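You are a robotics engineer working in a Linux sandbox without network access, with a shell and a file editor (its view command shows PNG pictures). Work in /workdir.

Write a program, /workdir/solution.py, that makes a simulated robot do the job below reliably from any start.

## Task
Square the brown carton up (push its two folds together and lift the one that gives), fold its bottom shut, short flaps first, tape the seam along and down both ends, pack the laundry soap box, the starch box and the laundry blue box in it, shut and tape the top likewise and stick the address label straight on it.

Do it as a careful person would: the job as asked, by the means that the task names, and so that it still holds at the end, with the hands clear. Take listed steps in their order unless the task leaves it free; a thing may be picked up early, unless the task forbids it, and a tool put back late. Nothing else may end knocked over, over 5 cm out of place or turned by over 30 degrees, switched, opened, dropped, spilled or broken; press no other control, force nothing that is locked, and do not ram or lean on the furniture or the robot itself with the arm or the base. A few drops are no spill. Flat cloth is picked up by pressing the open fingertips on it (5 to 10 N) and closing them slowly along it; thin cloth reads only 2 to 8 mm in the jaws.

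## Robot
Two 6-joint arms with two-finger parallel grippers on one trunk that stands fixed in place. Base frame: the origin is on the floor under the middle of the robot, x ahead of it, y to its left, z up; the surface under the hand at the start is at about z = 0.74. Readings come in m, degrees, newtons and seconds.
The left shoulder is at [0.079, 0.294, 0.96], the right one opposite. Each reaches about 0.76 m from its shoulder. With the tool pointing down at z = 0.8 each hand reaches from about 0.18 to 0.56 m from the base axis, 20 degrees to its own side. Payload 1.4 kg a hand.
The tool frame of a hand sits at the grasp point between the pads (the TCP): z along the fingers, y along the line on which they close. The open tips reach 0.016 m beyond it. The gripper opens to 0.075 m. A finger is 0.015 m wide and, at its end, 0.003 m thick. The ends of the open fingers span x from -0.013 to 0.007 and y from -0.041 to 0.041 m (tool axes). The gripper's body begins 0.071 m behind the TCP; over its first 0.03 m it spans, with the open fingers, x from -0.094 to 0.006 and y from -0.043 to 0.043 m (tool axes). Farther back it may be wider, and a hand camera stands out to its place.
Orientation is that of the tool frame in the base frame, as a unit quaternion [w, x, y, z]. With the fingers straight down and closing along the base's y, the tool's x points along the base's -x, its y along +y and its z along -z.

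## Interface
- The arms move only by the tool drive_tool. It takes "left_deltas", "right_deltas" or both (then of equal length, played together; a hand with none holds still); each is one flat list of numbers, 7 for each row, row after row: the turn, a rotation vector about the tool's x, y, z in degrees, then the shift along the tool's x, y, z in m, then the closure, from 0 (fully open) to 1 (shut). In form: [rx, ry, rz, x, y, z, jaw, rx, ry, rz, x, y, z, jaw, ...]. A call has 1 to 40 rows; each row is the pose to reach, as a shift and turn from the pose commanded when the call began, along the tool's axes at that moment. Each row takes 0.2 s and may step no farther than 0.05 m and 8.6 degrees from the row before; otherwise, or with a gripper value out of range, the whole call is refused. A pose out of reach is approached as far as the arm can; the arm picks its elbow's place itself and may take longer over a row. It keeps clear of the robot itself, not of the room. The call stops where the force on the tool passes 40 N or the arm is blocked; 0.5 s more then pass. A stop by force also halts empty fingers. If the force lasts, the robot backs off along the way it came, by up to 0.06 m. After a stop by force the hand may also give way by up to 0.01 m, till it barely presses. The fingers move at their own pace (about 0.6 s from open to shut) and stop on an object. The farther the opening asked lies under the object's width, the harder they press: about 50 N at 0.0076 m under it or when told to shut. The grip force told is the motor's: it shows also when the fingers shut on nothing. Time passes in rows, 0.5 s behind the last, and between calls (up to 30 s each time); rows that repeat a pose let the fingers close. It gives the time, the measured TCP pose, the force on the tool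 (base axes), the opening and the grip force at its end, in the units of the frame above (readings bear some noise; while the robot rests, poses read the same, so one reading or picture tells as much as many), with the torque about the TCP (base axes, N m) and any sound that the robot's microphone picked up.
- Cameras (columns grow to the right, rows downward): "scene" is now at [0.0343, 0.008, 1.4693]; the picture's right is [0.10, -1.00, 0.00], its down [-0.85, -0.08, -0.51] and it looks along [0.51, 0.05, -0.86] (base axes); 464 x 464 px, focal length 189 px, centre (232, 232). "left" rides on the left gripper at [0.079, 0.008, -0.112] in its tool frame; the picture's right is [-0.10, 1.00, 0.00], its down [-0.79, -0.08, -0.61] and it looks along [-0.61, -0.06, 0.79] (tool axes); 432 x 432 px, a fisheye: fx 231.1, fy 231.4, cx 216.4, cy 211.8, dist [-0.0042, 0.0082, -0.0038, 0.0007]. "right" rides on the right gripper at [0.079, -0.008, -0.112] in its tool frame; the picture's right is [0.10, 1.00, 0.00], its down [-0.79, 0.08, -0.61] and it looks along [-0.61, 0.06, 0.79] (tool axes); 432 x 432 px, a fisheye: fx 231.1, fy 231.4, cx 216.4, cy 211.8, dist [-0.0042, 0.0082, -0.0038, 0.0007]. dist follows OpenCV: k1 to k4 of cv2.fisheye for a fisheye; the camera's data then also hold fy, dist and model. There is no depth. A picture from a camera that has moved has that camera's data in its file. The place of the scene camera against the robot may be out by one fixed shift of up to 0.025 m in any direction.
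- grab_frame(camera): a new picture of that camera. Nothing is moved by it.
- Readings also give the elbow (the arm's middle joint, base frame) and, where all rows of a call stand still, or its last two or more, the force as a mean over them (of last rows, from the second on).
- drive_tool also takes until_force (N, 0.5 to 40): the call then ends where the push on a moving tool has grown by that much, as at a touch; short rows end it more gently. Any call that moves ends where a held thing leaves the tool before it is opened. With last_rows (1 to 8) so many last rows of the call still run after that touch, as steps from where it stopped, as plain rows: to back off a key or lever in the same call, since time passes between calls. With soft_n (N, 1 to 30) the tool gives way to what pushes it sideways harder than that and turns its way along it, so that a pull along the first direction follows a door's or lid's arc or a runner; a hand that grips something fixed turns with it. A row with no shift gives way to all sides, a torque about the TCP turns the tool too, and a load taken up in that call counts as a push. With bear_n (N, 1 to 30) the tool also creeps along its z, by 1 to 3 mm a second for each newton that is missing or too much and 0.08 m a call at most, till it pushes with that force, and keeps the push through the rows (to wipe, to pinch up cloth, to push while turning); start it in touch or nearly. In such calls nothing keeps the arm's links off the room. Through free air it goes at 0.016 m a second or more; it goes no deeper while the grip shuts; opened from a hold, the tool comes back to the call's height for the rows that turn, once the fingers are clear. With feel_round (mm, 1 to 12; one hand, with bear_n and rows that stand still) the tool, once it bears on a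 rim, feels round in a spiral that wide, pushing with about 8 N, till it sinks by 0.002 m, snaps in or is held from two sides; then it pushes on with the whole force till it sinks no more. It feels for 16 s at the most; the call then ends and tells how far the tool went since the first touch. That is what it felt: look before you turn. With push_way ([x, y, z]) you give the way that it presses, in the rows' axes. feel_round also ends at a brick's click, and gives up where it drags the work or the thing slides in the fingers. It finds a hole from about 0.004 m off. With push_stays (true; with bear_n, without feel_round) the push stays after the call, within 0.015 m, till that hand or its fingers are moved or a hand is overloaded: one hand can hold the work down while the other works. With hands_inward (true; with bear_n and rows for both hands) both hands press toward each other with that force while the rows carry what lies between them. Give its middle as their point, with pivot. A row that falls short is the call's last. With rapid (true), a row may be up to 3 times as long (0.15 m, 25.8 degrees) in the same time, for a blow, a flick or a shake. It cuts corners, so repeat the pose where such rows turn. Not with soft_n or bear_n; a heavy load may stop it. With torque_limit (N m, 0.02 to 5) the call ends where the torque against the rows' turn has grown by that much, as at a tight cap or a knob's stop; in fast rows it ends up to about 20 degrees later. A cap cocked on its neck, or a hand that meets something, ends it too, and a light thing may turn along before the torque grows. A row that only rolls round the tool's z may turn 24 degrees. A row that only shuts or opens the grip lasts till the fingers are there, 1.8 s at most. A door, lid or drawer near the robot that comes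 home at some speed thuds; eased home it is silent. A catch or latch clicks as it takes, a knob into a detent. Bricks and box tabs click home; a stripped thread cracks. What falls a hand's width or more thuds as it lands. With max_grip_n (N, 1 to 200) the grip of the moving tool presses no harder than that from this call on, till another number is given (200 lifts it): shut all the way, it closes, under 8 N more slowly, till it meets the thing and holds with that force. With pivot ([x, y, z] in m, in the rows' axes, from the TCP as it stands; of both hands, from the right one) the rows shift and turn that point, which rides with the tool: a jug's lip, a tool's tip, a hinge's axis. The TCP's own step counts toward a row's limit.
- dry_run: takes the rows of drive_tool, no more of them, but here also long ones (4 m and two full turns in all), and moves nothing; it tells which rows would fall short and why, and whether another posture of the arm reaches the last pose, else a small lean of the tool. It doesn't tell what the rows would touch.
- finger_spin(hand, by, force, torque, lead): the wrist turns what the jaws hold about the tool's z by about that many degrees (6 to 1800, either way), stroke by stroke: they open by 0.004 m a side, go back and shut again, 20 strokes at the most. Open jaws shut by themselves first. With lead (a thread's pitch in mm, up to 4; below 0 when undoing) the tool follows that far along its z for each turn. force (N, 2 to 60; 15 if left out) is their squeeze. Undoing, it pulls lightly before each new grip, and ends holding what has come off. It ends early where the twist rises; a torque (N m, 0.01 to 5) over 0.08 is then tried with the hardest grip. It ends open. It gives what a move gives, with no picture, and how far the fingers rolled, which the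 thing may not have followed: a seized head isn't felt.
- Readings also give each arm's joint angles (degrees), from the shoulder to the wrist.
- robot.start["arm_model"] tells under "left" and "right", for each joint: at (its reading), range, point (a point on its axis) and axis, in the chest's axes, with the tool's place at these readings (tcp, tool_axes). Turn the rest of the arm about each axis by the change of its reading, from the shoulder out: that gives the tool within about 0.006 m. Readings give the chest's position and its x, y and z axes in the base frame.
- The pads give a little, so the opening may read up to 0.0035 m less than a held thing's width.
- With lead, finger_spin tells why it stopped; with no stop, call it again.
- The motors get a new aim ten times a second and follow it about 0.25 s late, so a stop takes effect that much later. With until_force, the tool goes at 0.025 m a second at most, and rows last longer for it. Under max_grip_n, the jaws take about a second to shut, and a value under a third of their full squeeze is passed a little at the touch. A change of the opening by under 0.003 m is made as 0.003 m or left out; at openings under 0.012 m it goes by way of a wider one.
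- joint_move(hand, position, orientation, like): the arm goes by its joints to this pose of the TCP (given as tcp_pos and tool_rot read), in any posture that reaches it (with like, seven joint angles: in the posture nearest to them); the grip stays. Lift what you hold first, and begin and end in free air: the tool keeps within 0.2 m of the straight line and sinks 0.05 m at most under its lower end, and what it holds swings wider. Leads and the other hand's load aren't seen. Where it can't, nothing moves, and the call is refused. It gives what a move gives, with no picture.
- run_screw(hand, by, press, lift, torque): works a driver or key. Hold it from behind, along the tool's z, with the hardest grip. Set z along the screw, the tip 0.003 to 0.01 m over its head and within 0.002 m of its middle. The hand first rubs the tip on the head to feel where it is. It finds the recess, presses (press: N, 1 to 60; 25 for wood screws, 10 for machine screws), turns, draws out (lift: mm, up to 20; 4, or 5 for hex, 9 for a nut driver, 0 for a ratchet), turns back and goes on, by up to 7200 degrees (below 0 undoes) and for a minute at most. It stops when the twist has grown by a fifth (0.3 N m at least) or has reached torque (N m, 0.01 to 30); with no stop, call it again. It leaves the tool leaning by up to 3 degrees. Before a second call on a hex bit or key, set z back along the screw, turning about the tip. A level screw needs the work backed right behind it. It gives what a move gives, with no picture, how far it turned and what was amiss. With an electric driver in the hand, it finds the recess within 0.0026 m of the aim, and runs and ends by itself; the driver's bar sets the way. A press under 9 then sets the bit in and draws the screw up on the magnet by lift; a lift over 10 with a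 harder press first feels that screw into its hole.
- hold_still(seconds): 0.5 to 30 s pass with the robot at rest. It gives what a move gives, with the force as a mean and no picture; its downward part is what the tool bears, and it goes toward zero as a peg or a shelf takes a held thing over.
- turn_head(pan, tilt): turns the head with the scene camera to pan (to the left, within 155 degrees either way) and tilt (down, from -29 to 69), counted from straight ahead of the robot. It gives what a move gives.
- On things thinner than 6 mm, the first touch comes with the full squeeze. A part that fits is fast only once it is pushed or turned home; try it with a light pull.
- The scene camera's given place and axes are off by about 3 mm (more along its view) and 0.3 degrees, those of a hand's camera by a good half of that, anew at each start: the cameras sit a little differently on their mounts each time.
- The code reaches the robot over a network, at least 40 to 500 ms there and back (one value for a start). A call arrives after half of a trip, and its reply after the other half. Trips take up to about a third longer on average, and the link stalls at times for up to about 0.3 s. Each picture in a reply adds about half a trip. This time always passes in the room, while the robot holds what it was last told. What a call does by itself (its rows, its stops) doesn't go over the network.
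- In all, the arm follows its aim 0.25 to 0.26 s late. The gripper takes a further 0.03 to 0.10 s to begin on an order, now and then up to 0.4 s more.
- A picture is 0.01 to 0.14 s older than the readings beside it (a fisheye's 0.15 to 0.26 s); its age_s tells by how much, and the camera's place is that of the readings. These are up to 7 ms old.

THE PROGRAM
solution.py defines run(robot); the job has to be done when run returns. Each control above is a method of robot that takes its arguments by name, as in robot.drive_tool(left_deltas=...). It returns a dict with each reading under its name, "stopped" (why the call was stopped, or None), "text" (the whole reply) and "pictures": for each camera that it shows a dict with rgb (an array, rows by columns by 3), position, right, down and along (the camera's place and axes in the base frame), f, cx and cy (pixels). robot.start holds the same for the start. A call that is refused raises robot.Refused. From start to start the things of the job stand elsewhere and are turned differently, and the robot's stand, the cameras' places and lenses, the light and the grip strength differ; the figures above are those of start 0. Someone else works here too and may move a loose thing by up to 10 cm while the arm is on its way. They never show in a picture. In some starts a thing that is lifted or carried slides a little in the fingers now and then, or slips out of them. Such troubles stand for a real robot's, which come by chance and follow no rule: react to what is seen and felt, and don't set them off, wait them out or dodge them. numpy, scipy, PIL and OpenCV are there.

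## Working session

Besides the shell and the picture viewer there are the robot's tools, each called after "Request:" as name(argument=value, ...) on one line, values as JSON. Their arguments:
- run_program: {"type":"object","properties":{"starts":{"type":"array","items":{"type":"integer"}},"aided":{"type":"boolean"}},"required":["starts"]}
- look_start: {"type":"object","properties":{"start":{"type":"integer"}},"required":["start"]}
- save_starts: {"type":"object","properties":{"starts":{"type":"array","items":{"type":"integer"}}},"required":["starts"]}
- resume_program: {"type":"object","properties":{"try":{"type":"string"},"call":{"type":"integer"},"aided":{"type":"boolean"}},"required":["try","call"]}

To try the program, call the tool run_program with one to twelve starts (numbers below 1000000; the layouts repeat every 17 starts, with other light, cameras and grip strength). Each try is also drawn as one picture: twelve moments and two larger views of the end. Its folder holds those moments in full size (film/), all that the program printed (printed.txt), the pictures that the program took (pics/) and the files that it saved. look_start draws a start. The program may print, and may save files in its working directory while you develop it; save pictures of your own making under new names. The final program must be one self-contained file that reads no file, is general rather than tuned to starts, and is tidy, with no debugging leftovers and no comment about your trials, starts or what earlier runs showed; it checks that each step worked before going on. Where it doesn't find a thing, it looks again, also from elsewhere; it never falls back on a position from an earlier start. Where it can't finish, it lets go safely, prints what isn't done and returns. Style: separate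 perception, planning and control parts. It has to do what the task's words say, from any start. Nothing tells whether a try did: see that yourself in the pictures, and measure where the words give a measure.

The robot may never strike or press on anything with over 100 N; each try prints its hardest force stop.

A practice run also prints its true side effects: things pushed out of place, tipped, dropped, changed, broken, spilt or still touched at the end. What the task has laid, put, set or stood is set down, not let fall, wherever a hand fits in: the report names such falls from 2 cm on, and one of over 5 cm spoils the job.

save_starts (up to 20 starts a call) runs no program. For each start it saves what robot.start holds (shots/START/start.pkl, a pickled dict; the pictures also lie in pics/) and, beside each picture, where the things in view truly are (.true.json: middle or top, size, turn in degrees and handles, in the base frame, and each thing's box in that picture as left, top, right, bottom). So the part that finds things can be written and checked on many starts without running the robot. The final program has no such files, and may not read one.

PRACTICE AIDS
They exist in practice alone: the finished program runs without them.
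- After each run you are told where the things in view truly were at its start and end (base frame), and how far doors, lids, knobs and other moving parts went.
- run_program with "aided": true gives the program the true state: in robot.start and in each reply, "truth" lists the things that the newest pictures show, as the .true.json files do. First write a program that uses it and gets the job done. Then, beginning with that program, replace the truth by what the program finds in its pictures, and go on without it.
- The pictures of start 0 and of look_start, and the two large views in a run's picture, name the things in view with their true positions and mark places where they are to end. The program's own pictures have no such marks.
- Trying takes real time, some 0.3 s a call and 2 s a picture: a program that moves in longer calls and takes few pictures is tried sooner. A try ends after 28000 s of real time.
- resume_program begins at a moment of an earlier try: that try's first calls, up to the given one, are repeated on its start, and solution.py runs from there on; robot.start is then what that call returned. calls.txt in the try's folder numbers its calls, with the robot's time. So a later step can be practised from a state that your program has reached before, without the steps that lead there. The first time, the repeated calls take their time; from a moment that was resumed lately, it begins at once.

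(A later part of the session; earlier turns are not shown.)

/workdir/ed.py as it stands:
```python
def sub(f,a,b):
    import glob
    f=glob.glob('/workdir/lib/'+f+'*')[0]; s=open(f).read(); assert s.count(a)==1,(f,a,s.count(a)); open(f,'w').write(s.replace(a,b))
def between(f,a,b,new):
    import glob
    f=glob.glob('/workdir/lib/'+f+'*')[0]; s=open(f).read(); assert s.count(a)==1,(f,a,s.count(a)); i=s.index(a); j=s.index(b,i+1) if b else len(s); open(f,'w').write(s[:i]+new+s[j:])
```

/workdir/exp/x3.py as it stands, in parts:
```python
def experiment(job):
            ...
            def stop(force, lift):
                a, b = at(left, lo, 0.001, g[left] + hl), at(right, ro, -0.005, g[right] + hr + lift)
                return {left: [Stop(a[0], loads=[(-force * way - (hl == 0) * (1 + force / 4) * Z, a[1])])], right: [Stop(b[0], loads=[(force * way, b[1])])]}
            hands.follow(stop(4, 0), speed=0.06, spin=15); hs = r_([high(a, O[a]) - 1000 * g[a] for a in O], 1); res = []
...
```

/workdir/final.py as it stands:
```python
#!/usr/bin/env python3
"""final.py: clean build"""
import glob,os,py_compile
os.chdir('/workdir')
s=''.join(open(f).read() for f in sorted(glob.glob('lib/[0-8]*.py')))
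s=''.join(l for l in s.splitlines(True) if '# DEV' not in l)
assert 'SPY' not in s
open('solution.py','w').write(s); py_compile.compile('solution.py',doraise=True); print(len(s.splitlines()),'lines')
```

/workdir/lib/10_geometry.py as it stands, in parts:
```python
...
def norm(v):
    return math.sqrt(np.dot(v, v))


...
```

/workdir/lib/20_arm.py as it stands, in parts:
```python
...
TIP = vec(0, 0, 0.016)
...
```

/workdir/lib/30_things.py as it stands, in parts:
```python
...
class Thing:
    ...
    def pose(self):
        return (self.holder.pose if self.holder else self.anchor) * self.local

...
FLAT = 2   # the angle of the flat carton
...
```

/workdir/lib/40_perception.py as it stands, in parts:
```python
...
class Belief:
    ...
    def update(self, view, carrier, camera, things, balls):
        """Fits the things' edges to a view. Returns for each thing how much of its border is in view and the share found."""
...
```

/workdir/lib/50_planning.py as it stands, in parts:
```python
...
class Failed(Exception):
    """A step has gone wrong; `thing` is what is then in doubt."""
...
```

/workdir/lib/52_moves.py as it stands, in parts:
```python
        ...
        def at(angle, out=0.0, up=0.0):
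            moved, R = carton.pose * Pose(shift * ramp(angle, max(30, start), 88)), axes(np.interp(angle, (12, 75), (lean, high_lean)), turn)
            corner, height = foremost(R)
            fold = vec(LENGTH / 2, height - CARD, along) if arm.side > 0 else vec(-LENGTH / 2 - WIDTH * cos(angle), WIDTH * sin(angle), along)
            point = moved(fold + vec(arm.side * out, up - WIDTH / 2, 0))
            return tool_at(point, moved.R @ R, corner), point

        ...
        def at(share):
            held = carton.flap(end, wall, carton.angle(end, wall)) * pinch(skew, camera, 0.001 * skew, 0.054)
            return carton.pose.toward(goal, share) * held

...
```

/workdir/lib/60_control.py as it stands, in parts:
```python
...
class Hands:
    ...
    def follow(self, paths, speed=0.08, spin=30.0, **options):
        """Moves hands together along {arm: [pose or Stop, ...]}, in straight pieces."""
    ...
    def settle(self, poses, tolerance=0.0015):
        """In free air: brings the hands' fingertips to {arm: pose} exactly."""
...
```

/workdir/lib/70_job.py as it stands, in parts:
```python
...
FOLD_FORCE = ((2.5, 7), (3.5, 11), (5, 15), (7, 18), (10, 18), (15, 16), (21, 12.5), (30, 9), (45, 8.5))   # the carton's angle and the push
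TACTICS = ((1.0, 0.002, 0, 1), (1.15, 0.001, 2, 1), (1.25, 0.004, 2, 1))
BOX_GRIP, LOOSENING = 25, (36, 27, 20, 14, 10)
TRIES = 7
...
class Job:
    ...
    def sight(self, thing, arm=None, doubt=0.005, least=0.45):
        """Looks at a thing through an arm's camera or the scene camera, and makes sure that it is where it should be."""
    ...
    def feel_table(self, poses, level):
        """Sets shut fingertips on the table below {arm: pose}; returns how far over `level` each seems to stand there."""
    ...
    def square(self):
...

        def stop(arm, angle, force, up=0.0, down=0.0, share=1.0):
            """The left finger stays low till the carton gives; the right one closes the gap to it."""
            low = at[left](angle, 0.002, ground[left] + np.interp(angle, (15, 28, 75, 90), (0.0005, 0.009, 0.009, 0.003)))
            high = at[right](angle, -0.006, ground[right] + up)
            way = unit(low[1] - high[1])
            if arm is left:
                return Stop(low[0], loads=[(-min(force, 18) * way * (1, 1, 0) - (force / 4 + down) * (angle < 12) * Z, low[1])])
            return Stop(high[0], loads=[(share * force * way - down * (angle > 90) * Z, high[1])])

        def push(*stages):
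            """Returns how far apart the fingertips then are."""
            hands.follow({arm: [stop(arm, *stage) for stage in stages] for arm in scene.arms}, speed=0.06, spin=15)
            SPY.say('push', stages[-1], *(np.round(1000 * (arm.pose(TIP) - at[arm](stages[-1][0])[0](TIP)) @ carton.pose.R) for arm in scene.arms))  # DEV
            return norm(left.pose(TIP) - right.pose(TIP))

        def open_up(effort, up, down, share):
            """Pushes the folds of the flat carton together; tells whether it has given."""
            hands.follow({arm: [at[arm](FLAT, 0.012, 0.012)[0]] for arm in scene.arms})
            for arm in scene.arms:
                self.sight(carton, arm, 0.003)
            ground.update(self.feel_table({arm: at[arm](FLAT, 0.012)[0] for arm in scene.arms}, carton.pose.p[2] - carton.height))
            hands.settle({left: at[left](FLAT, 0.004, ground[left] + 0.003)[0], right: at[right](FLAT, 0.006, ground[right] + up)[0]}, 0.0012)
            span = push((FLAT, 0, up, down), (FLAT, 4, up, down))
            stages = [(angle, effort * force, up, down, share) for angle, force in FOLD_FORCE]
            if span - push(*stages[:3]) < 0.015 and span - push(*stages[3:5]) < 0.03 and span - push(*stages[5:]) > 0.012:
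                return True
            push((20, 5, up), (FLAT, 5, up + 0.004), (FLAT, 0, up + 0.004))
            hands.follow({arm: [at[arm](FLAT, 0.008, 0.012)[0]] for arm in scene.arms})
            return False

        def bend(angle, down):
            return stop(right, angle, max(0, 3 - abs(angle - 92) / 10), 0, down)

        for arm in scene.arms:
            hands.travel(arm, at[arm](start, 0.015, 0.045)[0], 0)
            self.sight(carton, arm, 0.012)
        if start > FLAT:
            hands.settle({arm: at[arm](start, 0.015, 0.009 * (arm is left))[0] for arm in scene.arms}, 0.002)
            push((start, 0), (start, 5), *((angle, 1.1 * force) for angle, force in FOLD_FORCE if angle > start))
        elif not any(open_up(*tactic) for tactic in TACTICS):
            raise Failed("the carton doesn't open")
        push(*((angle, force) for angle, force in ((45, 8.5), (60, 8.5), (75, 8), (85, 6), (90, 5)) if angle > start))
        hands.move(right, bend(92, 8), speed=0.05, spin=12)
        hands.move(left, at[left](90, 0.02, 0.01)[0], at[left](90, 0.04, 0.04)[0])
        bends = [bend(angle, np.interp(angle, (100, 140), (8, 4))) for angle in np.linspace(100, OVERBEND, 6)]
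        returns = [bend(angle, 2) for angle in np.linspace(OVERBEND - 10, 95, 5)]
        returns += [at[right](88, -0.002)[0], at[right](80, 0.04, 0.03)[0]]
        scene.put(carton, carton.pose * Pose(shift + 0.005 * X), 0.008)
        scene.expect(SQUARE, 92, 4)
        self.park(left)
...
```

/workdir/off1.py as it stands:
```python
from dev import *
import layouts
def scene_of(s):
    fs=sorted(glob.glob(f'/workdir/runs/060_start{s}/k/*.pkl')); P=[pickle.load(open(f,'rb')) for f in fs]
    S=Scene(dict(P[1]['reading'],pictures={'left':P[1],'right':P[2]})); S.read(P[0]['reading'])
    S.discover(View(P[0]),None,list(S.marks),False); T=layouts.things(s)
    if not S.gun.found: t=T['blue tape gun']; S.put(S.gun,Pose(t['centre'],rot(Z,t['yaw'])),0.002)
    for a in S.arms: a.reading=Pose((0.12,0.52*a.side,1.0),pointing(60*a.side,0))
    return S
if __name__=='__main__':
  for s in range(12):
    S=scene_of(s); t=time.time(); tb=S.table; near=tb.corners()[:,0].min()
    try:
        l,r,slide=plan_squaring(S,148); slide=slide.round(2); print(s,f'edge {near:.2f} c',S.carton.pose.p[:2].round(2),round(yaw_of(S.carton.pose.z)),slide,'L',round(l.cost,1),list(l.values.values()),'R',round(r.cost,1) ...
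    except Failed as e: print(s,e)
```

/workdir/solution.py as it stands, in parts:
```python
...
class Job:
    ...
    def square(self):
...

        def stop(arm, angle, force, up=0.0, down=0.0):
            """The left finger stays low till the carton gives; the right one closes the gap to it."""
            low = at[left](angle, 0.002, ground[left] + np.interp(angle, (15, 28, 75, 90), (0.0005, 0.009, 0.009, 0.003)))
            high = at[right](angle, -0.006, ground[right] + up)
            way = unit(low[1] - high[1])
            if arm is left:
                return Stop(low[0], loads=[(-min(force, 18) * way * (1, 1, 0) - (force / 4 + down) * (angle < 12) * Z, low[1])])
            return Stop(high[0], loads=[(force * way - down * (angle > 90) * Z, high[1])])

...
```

Request:
resume_program(try="100_start32", call=43, aided=true)

```text
start 32: the program ran to its end; ended at 151 s after 28 calls; force stops 0; side effects: none; picture: runs/102_start32/film.png
truly, at the start (base frame, m): laundry soap box middle [0.426, -0.081, 0.755], turned 23.0 degrees; brown carton inside top [0.489, -0.224, 0.813], turned -125.0 degrees; starch box middle [0.534, 0.229, 0.758], turned 71.0 degrees; laundry blue box middle [0.406, 0.125, 0.757], turned -14.0 degrees; address label middle [0.58, 0.085, 0.815], turned -99.0 degrees; brown carton back bottom flap middle [0.375, -0.316, 0.751], turned to 0.0 degrees (shut 90.0, open 0.0); brown carton front bottom flap middle [0.454, -0.201, 0.742], turned to 0.0 degrees (shut 90.0, open 0.0); brown carton left bottom flap middle [0.475, -0.178, 0.748], turned to 0.0 degrees (shut 90.0, open 0.0); brown carton right bottom flap middle [0.361, -0.343, 0.744], turned to -0.0 degrees (shut 90.0, open 0.0);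 brown carton back wall middle [0.444, -0.363, 0.751], turned to 178.0 degrees (shut 90.0, open 0.0); brown carton left wall middle [0.54, -0.223, 0.748], turned to 2.0 degrees (shut 90.0, open 0.0); brown carton back top flap middle [0.513, -0.411, 0.751], turned to 0.0 degrees (shut 90.0, open 0.0); brown carton left top flap middle [0.606, -0.269, 0.748], turned to 0.0 degrees (shut 90.0, open 0.0); label feeder middle [0.606, 0.081, 0.777], turned -99.0 degrees
truly, at the end (base frame, m): brown carton middle [0.527, -0.245, 0.742], turned -126.0 degrees; laundry soap box middle [0.41, 0.242, 0.755], turned -19.0 degrees; brown carton inside top [0.493, -0.22, 0.813], turned -126.0 degrees; starch box middle [0.534, 0.229, 0.758], turned 71.0 degrees; laundry blue box middle [0.406, 0.125, 0.757], turned -14.0 degrees; address label middle [0.58, 0.085, 0.815], turned -99.0 degrees; brown carton right wall middle [0.46, -0.336, 0.812], turned to 80.5 degrees (shut 90.0, open 0.0); brown carton right bottom flap middle [0.396, -0.289, 0.812], turned to -0.0 degrees (shut 90.0, open 0.0); brown carton back wall middle [0.513, -0.263, 0.884], turned to 99.5 degrees (shut 90.0, open 0.0); brown carton right top flap middle [0.525, -0.383, 0.812], turned to -0.0 degrees (shut 90.0, open 0.0); brown carton back bottom flap middle [0.446, -0.214, 0.884], turned to 0.0 degrees (shut 90.0, open 0.0); brown carton back top flap middle [0.581, -0.313, 0.884], turned to 0.0 degrees (shut 90.0, open 0.0); brown carton front bottom flap middle [0.459, -0.195, 0.742], turned to 0.2 degrees (shut 90.0, open 0.0); brown carton front top flap middle [0.595, -0.294, 0.742], turned to 0.0 degrees (shut 90.0, open 0.0); brown carton left wall middle [0.58, -0.172, 0.813], turned to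 80.5 degrees (shut 90.0, open 0.0); brown carton left bottom flap middle [0.515, -0.125, 0.813], turned to 1.3 degrees (shut 90.0, open 0.0)
truly, parts that move: brown carton back bottom flap turns from 90 (shut) to 0 (open) degrees: 0 at the start, 0 to 0 on the way, 0 at the end; brown carton front bottom flap turns from 90 (shut) to 0 (open) degrees: 0 at the start, 0 to 0.2 on the way, 0.2 at the end; brown carton left bottom flap turns from 90 (shut) to 0 (open) degrees: 0 at the start, 0 to 8.1 on the way, 1.3 at the end; brown carton right bottom flap turns from 90 (shut) to 0 (open) degrees: -0 at the start, -0 to -0 on the way, -0 at the end; brown carton back wall turns from 90 (shut) to 0 (open) degrees: 178 at the start, 45 to 178 on the way, 99.5 at the end; brown carton left wall turns from 90 (shut) to 0 (open) degrees: 2 at the start, 2 to 135 on the way, 80.5 at the end; brown carton back top flap turns from 90 (shut) to 0 (open) degrees: 0 at the start, 0 to 0 on the way, 0 at the end; brown carton left top flap turns from 90 (shut) to 0 (open) degrees: 0 at the start, 0 to 0 on the way, 0 at the end
```

```bash
cd /workdir; d=$(ls -d runs/*_start32 | tail -1); grep -h "push\|FAILED\|state off" $d/log.txt | cut -c1-150
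```

```text
43 # state off 0.0009
60 # push (2, 4, -0.001, 0) [-1. -4. -1.] [ 7. -2. -0.]
61 # push (5, 15.0, -0.001, 0, 1) [-9. -4. -2.] [ 9. -3. -1.]
62 # push (10, 18.0, -0.001, 0, 1) [-11.  -4.  -2.] [ 9. -5. -1.]
63 # push (45, 8.5, -0.001, 0, 1) [-2. -2. -3.] [ 8. -2.  4.]
64 # push (90, 5) [-1. -3. -4.] [ 9. -0.  1.]
```

```bash
cd /workdir; cat > e_.py <<'EOF'
from ed import *
sub('70','''def stop(arm, angle, force, up=0.0, down=0.0, share=1.0):''','''def stop(arm, angle, force, up=0.0, down=0.0):''')
sub('70','loads=[(share * force * way','loads=[(force * way')
sub('70','TACTICS = ((1.0, 0.002, 0, 1), (1.15, 0.001, 2, 1), (1.25, 0.004, 2, 1))\n','TACTICS = ((1.0, 0.0015, 0), (1.15, 0.001, 2), (1.25, 0.004, 2))   # the share of that push, the right fingertip\'s rise and the left one\'s press\n')
between('70','        def open_up(effort, up, down, share):','        def bend(angle, down):','''        def open_up():
            """Pushes the folds of the flat carton together till it gives; if the right finger slides over its fold, it goes lower next time."""
            sink = 0.0
            for effort, rise, down in TACTICS:
                hands.follow({arm: [at[arm](FLAT, 0.012, 0.012)[0]] for arm in scene.arms})
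                for arm in scene.arms:
                    self.sight(carton, arm, 0.003)
                ground.update(self.feel_table({arm: at[arm](FLAT, 0.012)[0] for arm in scene.arms}, carton.pose.p[2] - carton.height))
                up = rise - sink
                hands.settle({left: at[left](FLAT, 0.004, ground[left] + 0.003)[0], right: at[right](FLAT, 0.006, ground[right] + up)[0]}, 0.0012)
                span = push((FLAT, 0, up, down), (FLAT, 4, up, down))
                stages = [(angle, effort * force, up, down) for angle, force in FOLD_FORCE]
                if span - push(*stages[:3]) < 0.015 and span - push(*stages[3:5]) < 0.03 and span - push(*stages[5:]) > 0.012:
                    return
                sink += 0.003 * (span - norm(left.pose(TIP) - right.pose(TIP)) > 0.04)
                push((20, 5, up), (FLAT, 5, up + 0.004), (FLAT, 0, up + 0.004))
                hands.follow({arm: [at[arm](FLAT, 0.008, 0.012)[0]] for arm in scene.arms})
            raise Failed("the carton doesn't open")

''')
between('70','        elif not any(open_up(*tactic)','        push(*((angle, force) for angle, force in ((45','''        else:
            open_up()
''')
EOF
python3 e_.py; (OMP_NUM_THREADS=1 python3 fake.py 6 | tail -2 &  OMP_NUM_THREADS=1 python3 fake.py 2 | tail -2; wait) | cut -c1-200; cat fake.py | head -30; awk '$1>=280 && $1<=330' runs/100_start37/log.txt | grep -n "MISHAP\|plan_\|=====" | cut -c1-130;  grep -h plan_freeing runs/100*/log.txt | grep -v None
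```

```text
"""kinematic dry run: fake.py layouts..."""
from off1 import *
import inspect,traceback
class SPY:
    roller=staticmethod(lambda *a:0)
    say=staticmethod(lambda *a:0)
import dev; dev.SPY=SPY; dev.taped_share=lambda *a:1; dev.white_patch=lambda v,p,s:(0.0087*(len(s)==2),0)
class Fake:
    class Refused(Exception): pass
    def __init__(s,job): s.job=job; s.t=0; s.n=0; s.out=[]
    def reply(s):
        r={'text':'heard: snap' if any(f.function=='roll' and f.frame.f_locals.get('lean')==36 for f in inspect.stack(0)) else '','stopped':None}
        for a in s.job.scene.arms:
            p=a.reading_at(a.joints_read(s.cmd[a])-s.job.hands.give[a]); r[a.name+'_force']=np.zeros(3); r[a.name+'_tcp_pos']=p.p; r[a.name+'_tool_rot']=np.roll(Rotation.from_matrix(p.R).as_quat(),1); r[a.name+'_opening']=s.o[a]; r[a.name+'_force']=[0,0,0]
        return r
    def drive_tool(s,**k):
        s.n+=1
        for a in s.job.scene.arms:
            if a.name+'_deltas' in k:
                rows=np.reshape(k[a.name+'_deltas'],(-1,7)); P=[s.cmd[a]*Pose(r[3:6],from_rotvec(r[:3])) for r in rows]
                J=np.array([a.joints_read(p) for p in P]); m=min((J-JOINT_LOW).min(),(JOINT_HIGH-J).min(),J[:,2].min()-16)
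                who=[f.function for f in inspect.stack(0) if f.filename.endswith('job.py')][-1]
                if m<1: s.out.append(f'{who}:{a.name[0]}m{m:.0f}j{np.argmin(np.minimum(J-JOINT_LOW-[0,0,14,0,0,0],JOINT_HIGH-J).min(0))+1}')
                for p,q in zip([s.cmd[a]]+P,P):
                    d=p.gap(q)
                    if d[0]>0.05 or d[1]>8.6: s.out.append(f'{who}: row too long {d}')
                s.cmd[a]=P[-1]; o=0.075*(1-rows[-1,6])
                if o>0.001 or s.job.hands.jaw[a]>0.001:
                    w=[f.frame.f_locals['width'] for f in inspect.stack(0) if 'width' in f.frame.f_locals]; s.o[a]=o if o>0.001 or 'max_grip_n' not in k else w[0] if w else 0 if 'label' in who else 0.003
        s.t+=0.2*len(rows)+0.9; return s.reply()
7:285 # MISHAP the laundry soap box is not where it should be
14:291 # plan_view left c0.1 azimuth=180 elevation=60 distance=0.24 roll=-45 aside=-22 (0s)
18:294 # plan_freeing None c45.0  (0s)
19:294 # plan_packing right c9.8 turn=0 tilt=-15 lean=7 splay=0 swing=0 (0s)
20:294 # plan_packing None c45.0  (0s)
21:294 # plan_handing_on left c11.5 flip=180 turn=0 tilt=30 lean=0 (10s)
38:310 # plan_packing right c9.8 turn=180 tilt=-15 lean=7 splay=0 swing=0 (0s)
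39:310 # plan_packing right c9.8 turn=180 tilt=-15 lean=7 splay=0 swing=0 (0s)
63:330 # ===== 11 pack the starch box real 1262
64:330 # plan_freeing None c45.0  (0s)
65:330 # plan_packing right c1.3 turn=180 tilt=-19 lean=14 splay=5 swing=0 (0s)
66:330 # plan_packing None c45.0  (0s)
67:330 # plan_handing_on left c2.7 flip=0 turn=180 tilt=20 lean=0 (6s)
276 # plan_freeing right c2.4 azimuth=51 tilt=25 (0s)
284 # plan_freeing left c1.9 azimuth=-52.1 tilt=15 (0s)multiprocessing.pool.RemoteTraceback: 
"""
Traceback (most recent call last):
  File "/workdir/fake.py", line 48, in one
    try: step()
         ~~~~^^
  File "/workdir/lib/70_job.py", line 681, in peel_label
    if self.labelling and hands.jaw[left] == 0 and self.label_has_left(*self.close_view([scene.right], feeder.pose(LABEL.pose.p), 200, 70, 0.3)):
       ^^^^^^^^^^^^^^
AttributeError: 'Job' object has no attribute 'labelling'
"""

The above exception was the direct cause of the following exception:

Traceback (most recent call last):
  File "/workdir/fake.py", line 53, in <module>
    for o in Pool(2).imap(one,[int(a) for a in sys.argv[1:]] or range(12)): print(o,flush=True)
             ~~~~~~~~~~~~^^^^^^^^^^^^^^^^^^^^^^^^^^^^^^^^^^^^^^^^^^^^^^^^^
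AttributeError: 'Job' object has no attribute 'labelling'
multiprocessing.pool.RemoteTraceback: 
"""
Traceback (most recent call last):
  File "/workdir/fake.py", line 48, in one
    try: step()
         ~~~~^^
  File "/workdir/lib/70_job.py", line 681, in peel_label
    if self.labelling and hands.jaw[left] == 0 and self.label_has_left(*self.close_view([scene.right], feeder.pose(LABEL.pose.p), 200, 70, 0.3)):
       ^^^^^^^^^^^^^^
AttributeError: 'Job' object has no attribute 'labelling'
"""

The above exception was the direct cause of the following exception:

Traceback (most recent call last):
  File "/workdir/fake.py", line 53, in <module>
    for o in Pool(2).imap(one,[int(a) for a in sys.argv[1:]] or range(12)): print(o,flush=True)
             ~~~~~~~~~~~~^^^^^^^^^^^^^^^^^^^^^^^^^^^^^^^^^^^^^^^^^^^^^^^^^
AttributeError: 'Job' object has no attribute 'labelling'
```

```bash
cd /workdir; sed -i 's/    try: step()/    job.labelling=getattr(job,"labelling",None); job.scene.carton.worked=getattr(job.scene.carton,"worked",set())\n    try: step()/' fake.py; sed -n 44,52p fake.py | cut -c1-200; OMP_NUM_THREADS=1 python3 fake.py 6 2 2>&1 | tail -4 | cut -c1-200
```

```text
    S=scene_of(s); J=Job.__new__(Job); J.scene=S; R=Fake(J); J.hands=Hands(R,S); J.gun_rest=None; J.packed=[]; R.cmd={a:a.reading for a in S.arms}; R.o={a:0.075 for a in S.arms}
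    def look(arm=None): R.t+=1.3; return {t:(100,0.9) for t in S.marks}
    J.hands.look=look; J.hands.picture=lambda arm=None:None; S.absorb=lambda v,a=None:look(); S.note_contents=lambda v,a:[setattr(b,'packed',True) for b in S.boxes if not b.found]; t=time.time()
    for i,(name,step) in list(enumerate(J.steps()))[1:]:
        job.labelling=getattr(job,"labelling",None); job.scene.carton.worked=getattr(job.scene.carton,"worked",set())
    try: step()
        except Failed as e: R.out.append(why(e)); R.out.append(f'FAILED {i} {name}: {e} @'+' '.join(f'{f.name}:{f.lineno}' for f in traceback.extract_tb(e.__traceback__)[1:])); break
    return f'{s} sim {R.t:.0f} calls {R.n} real {time.time()-t:.0f} '+' '.join(dict.fromkeys(R.out))
if __name__=='__main__':
  File "/workdir/fake.py", line 50
    except Failed as e: R.out.append(why(e)); R.out.append(f'FAILED {i} {name}: {e} @'+' '.join(f'{f.name}:{f.lineno}' for f in traceback.extract_tb(e.__traceback__)[1:])); break
SyntaxError: expected 'except' or 'finally' block
```

```bash
cd /workdir; sed -i '/job.labelling=getattr/d; s/^    try: step()/        try: step()/; s/J.gun_rest=None;/J.gun_rest=J.labelling=None;/' fake.py; OMP_NUM_THREADS=1 python3 fake.py 6 2 2>&1 | tail -4 | cut -c1-200; ./final.py; python3 -m pyflakes solution.py 2>/dev/null | head; cp solution.py old/clean_103.py
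```

```text
6 sim 1116 calls 345 real 63 
The label covers 100% of its size on the carton and is 0.0 degrees off straight.
The label covers 100% of its size on the carton and is 0.0 degrees off straight.
2 sim 1168 calls 359 real 83 
2890 lines
```

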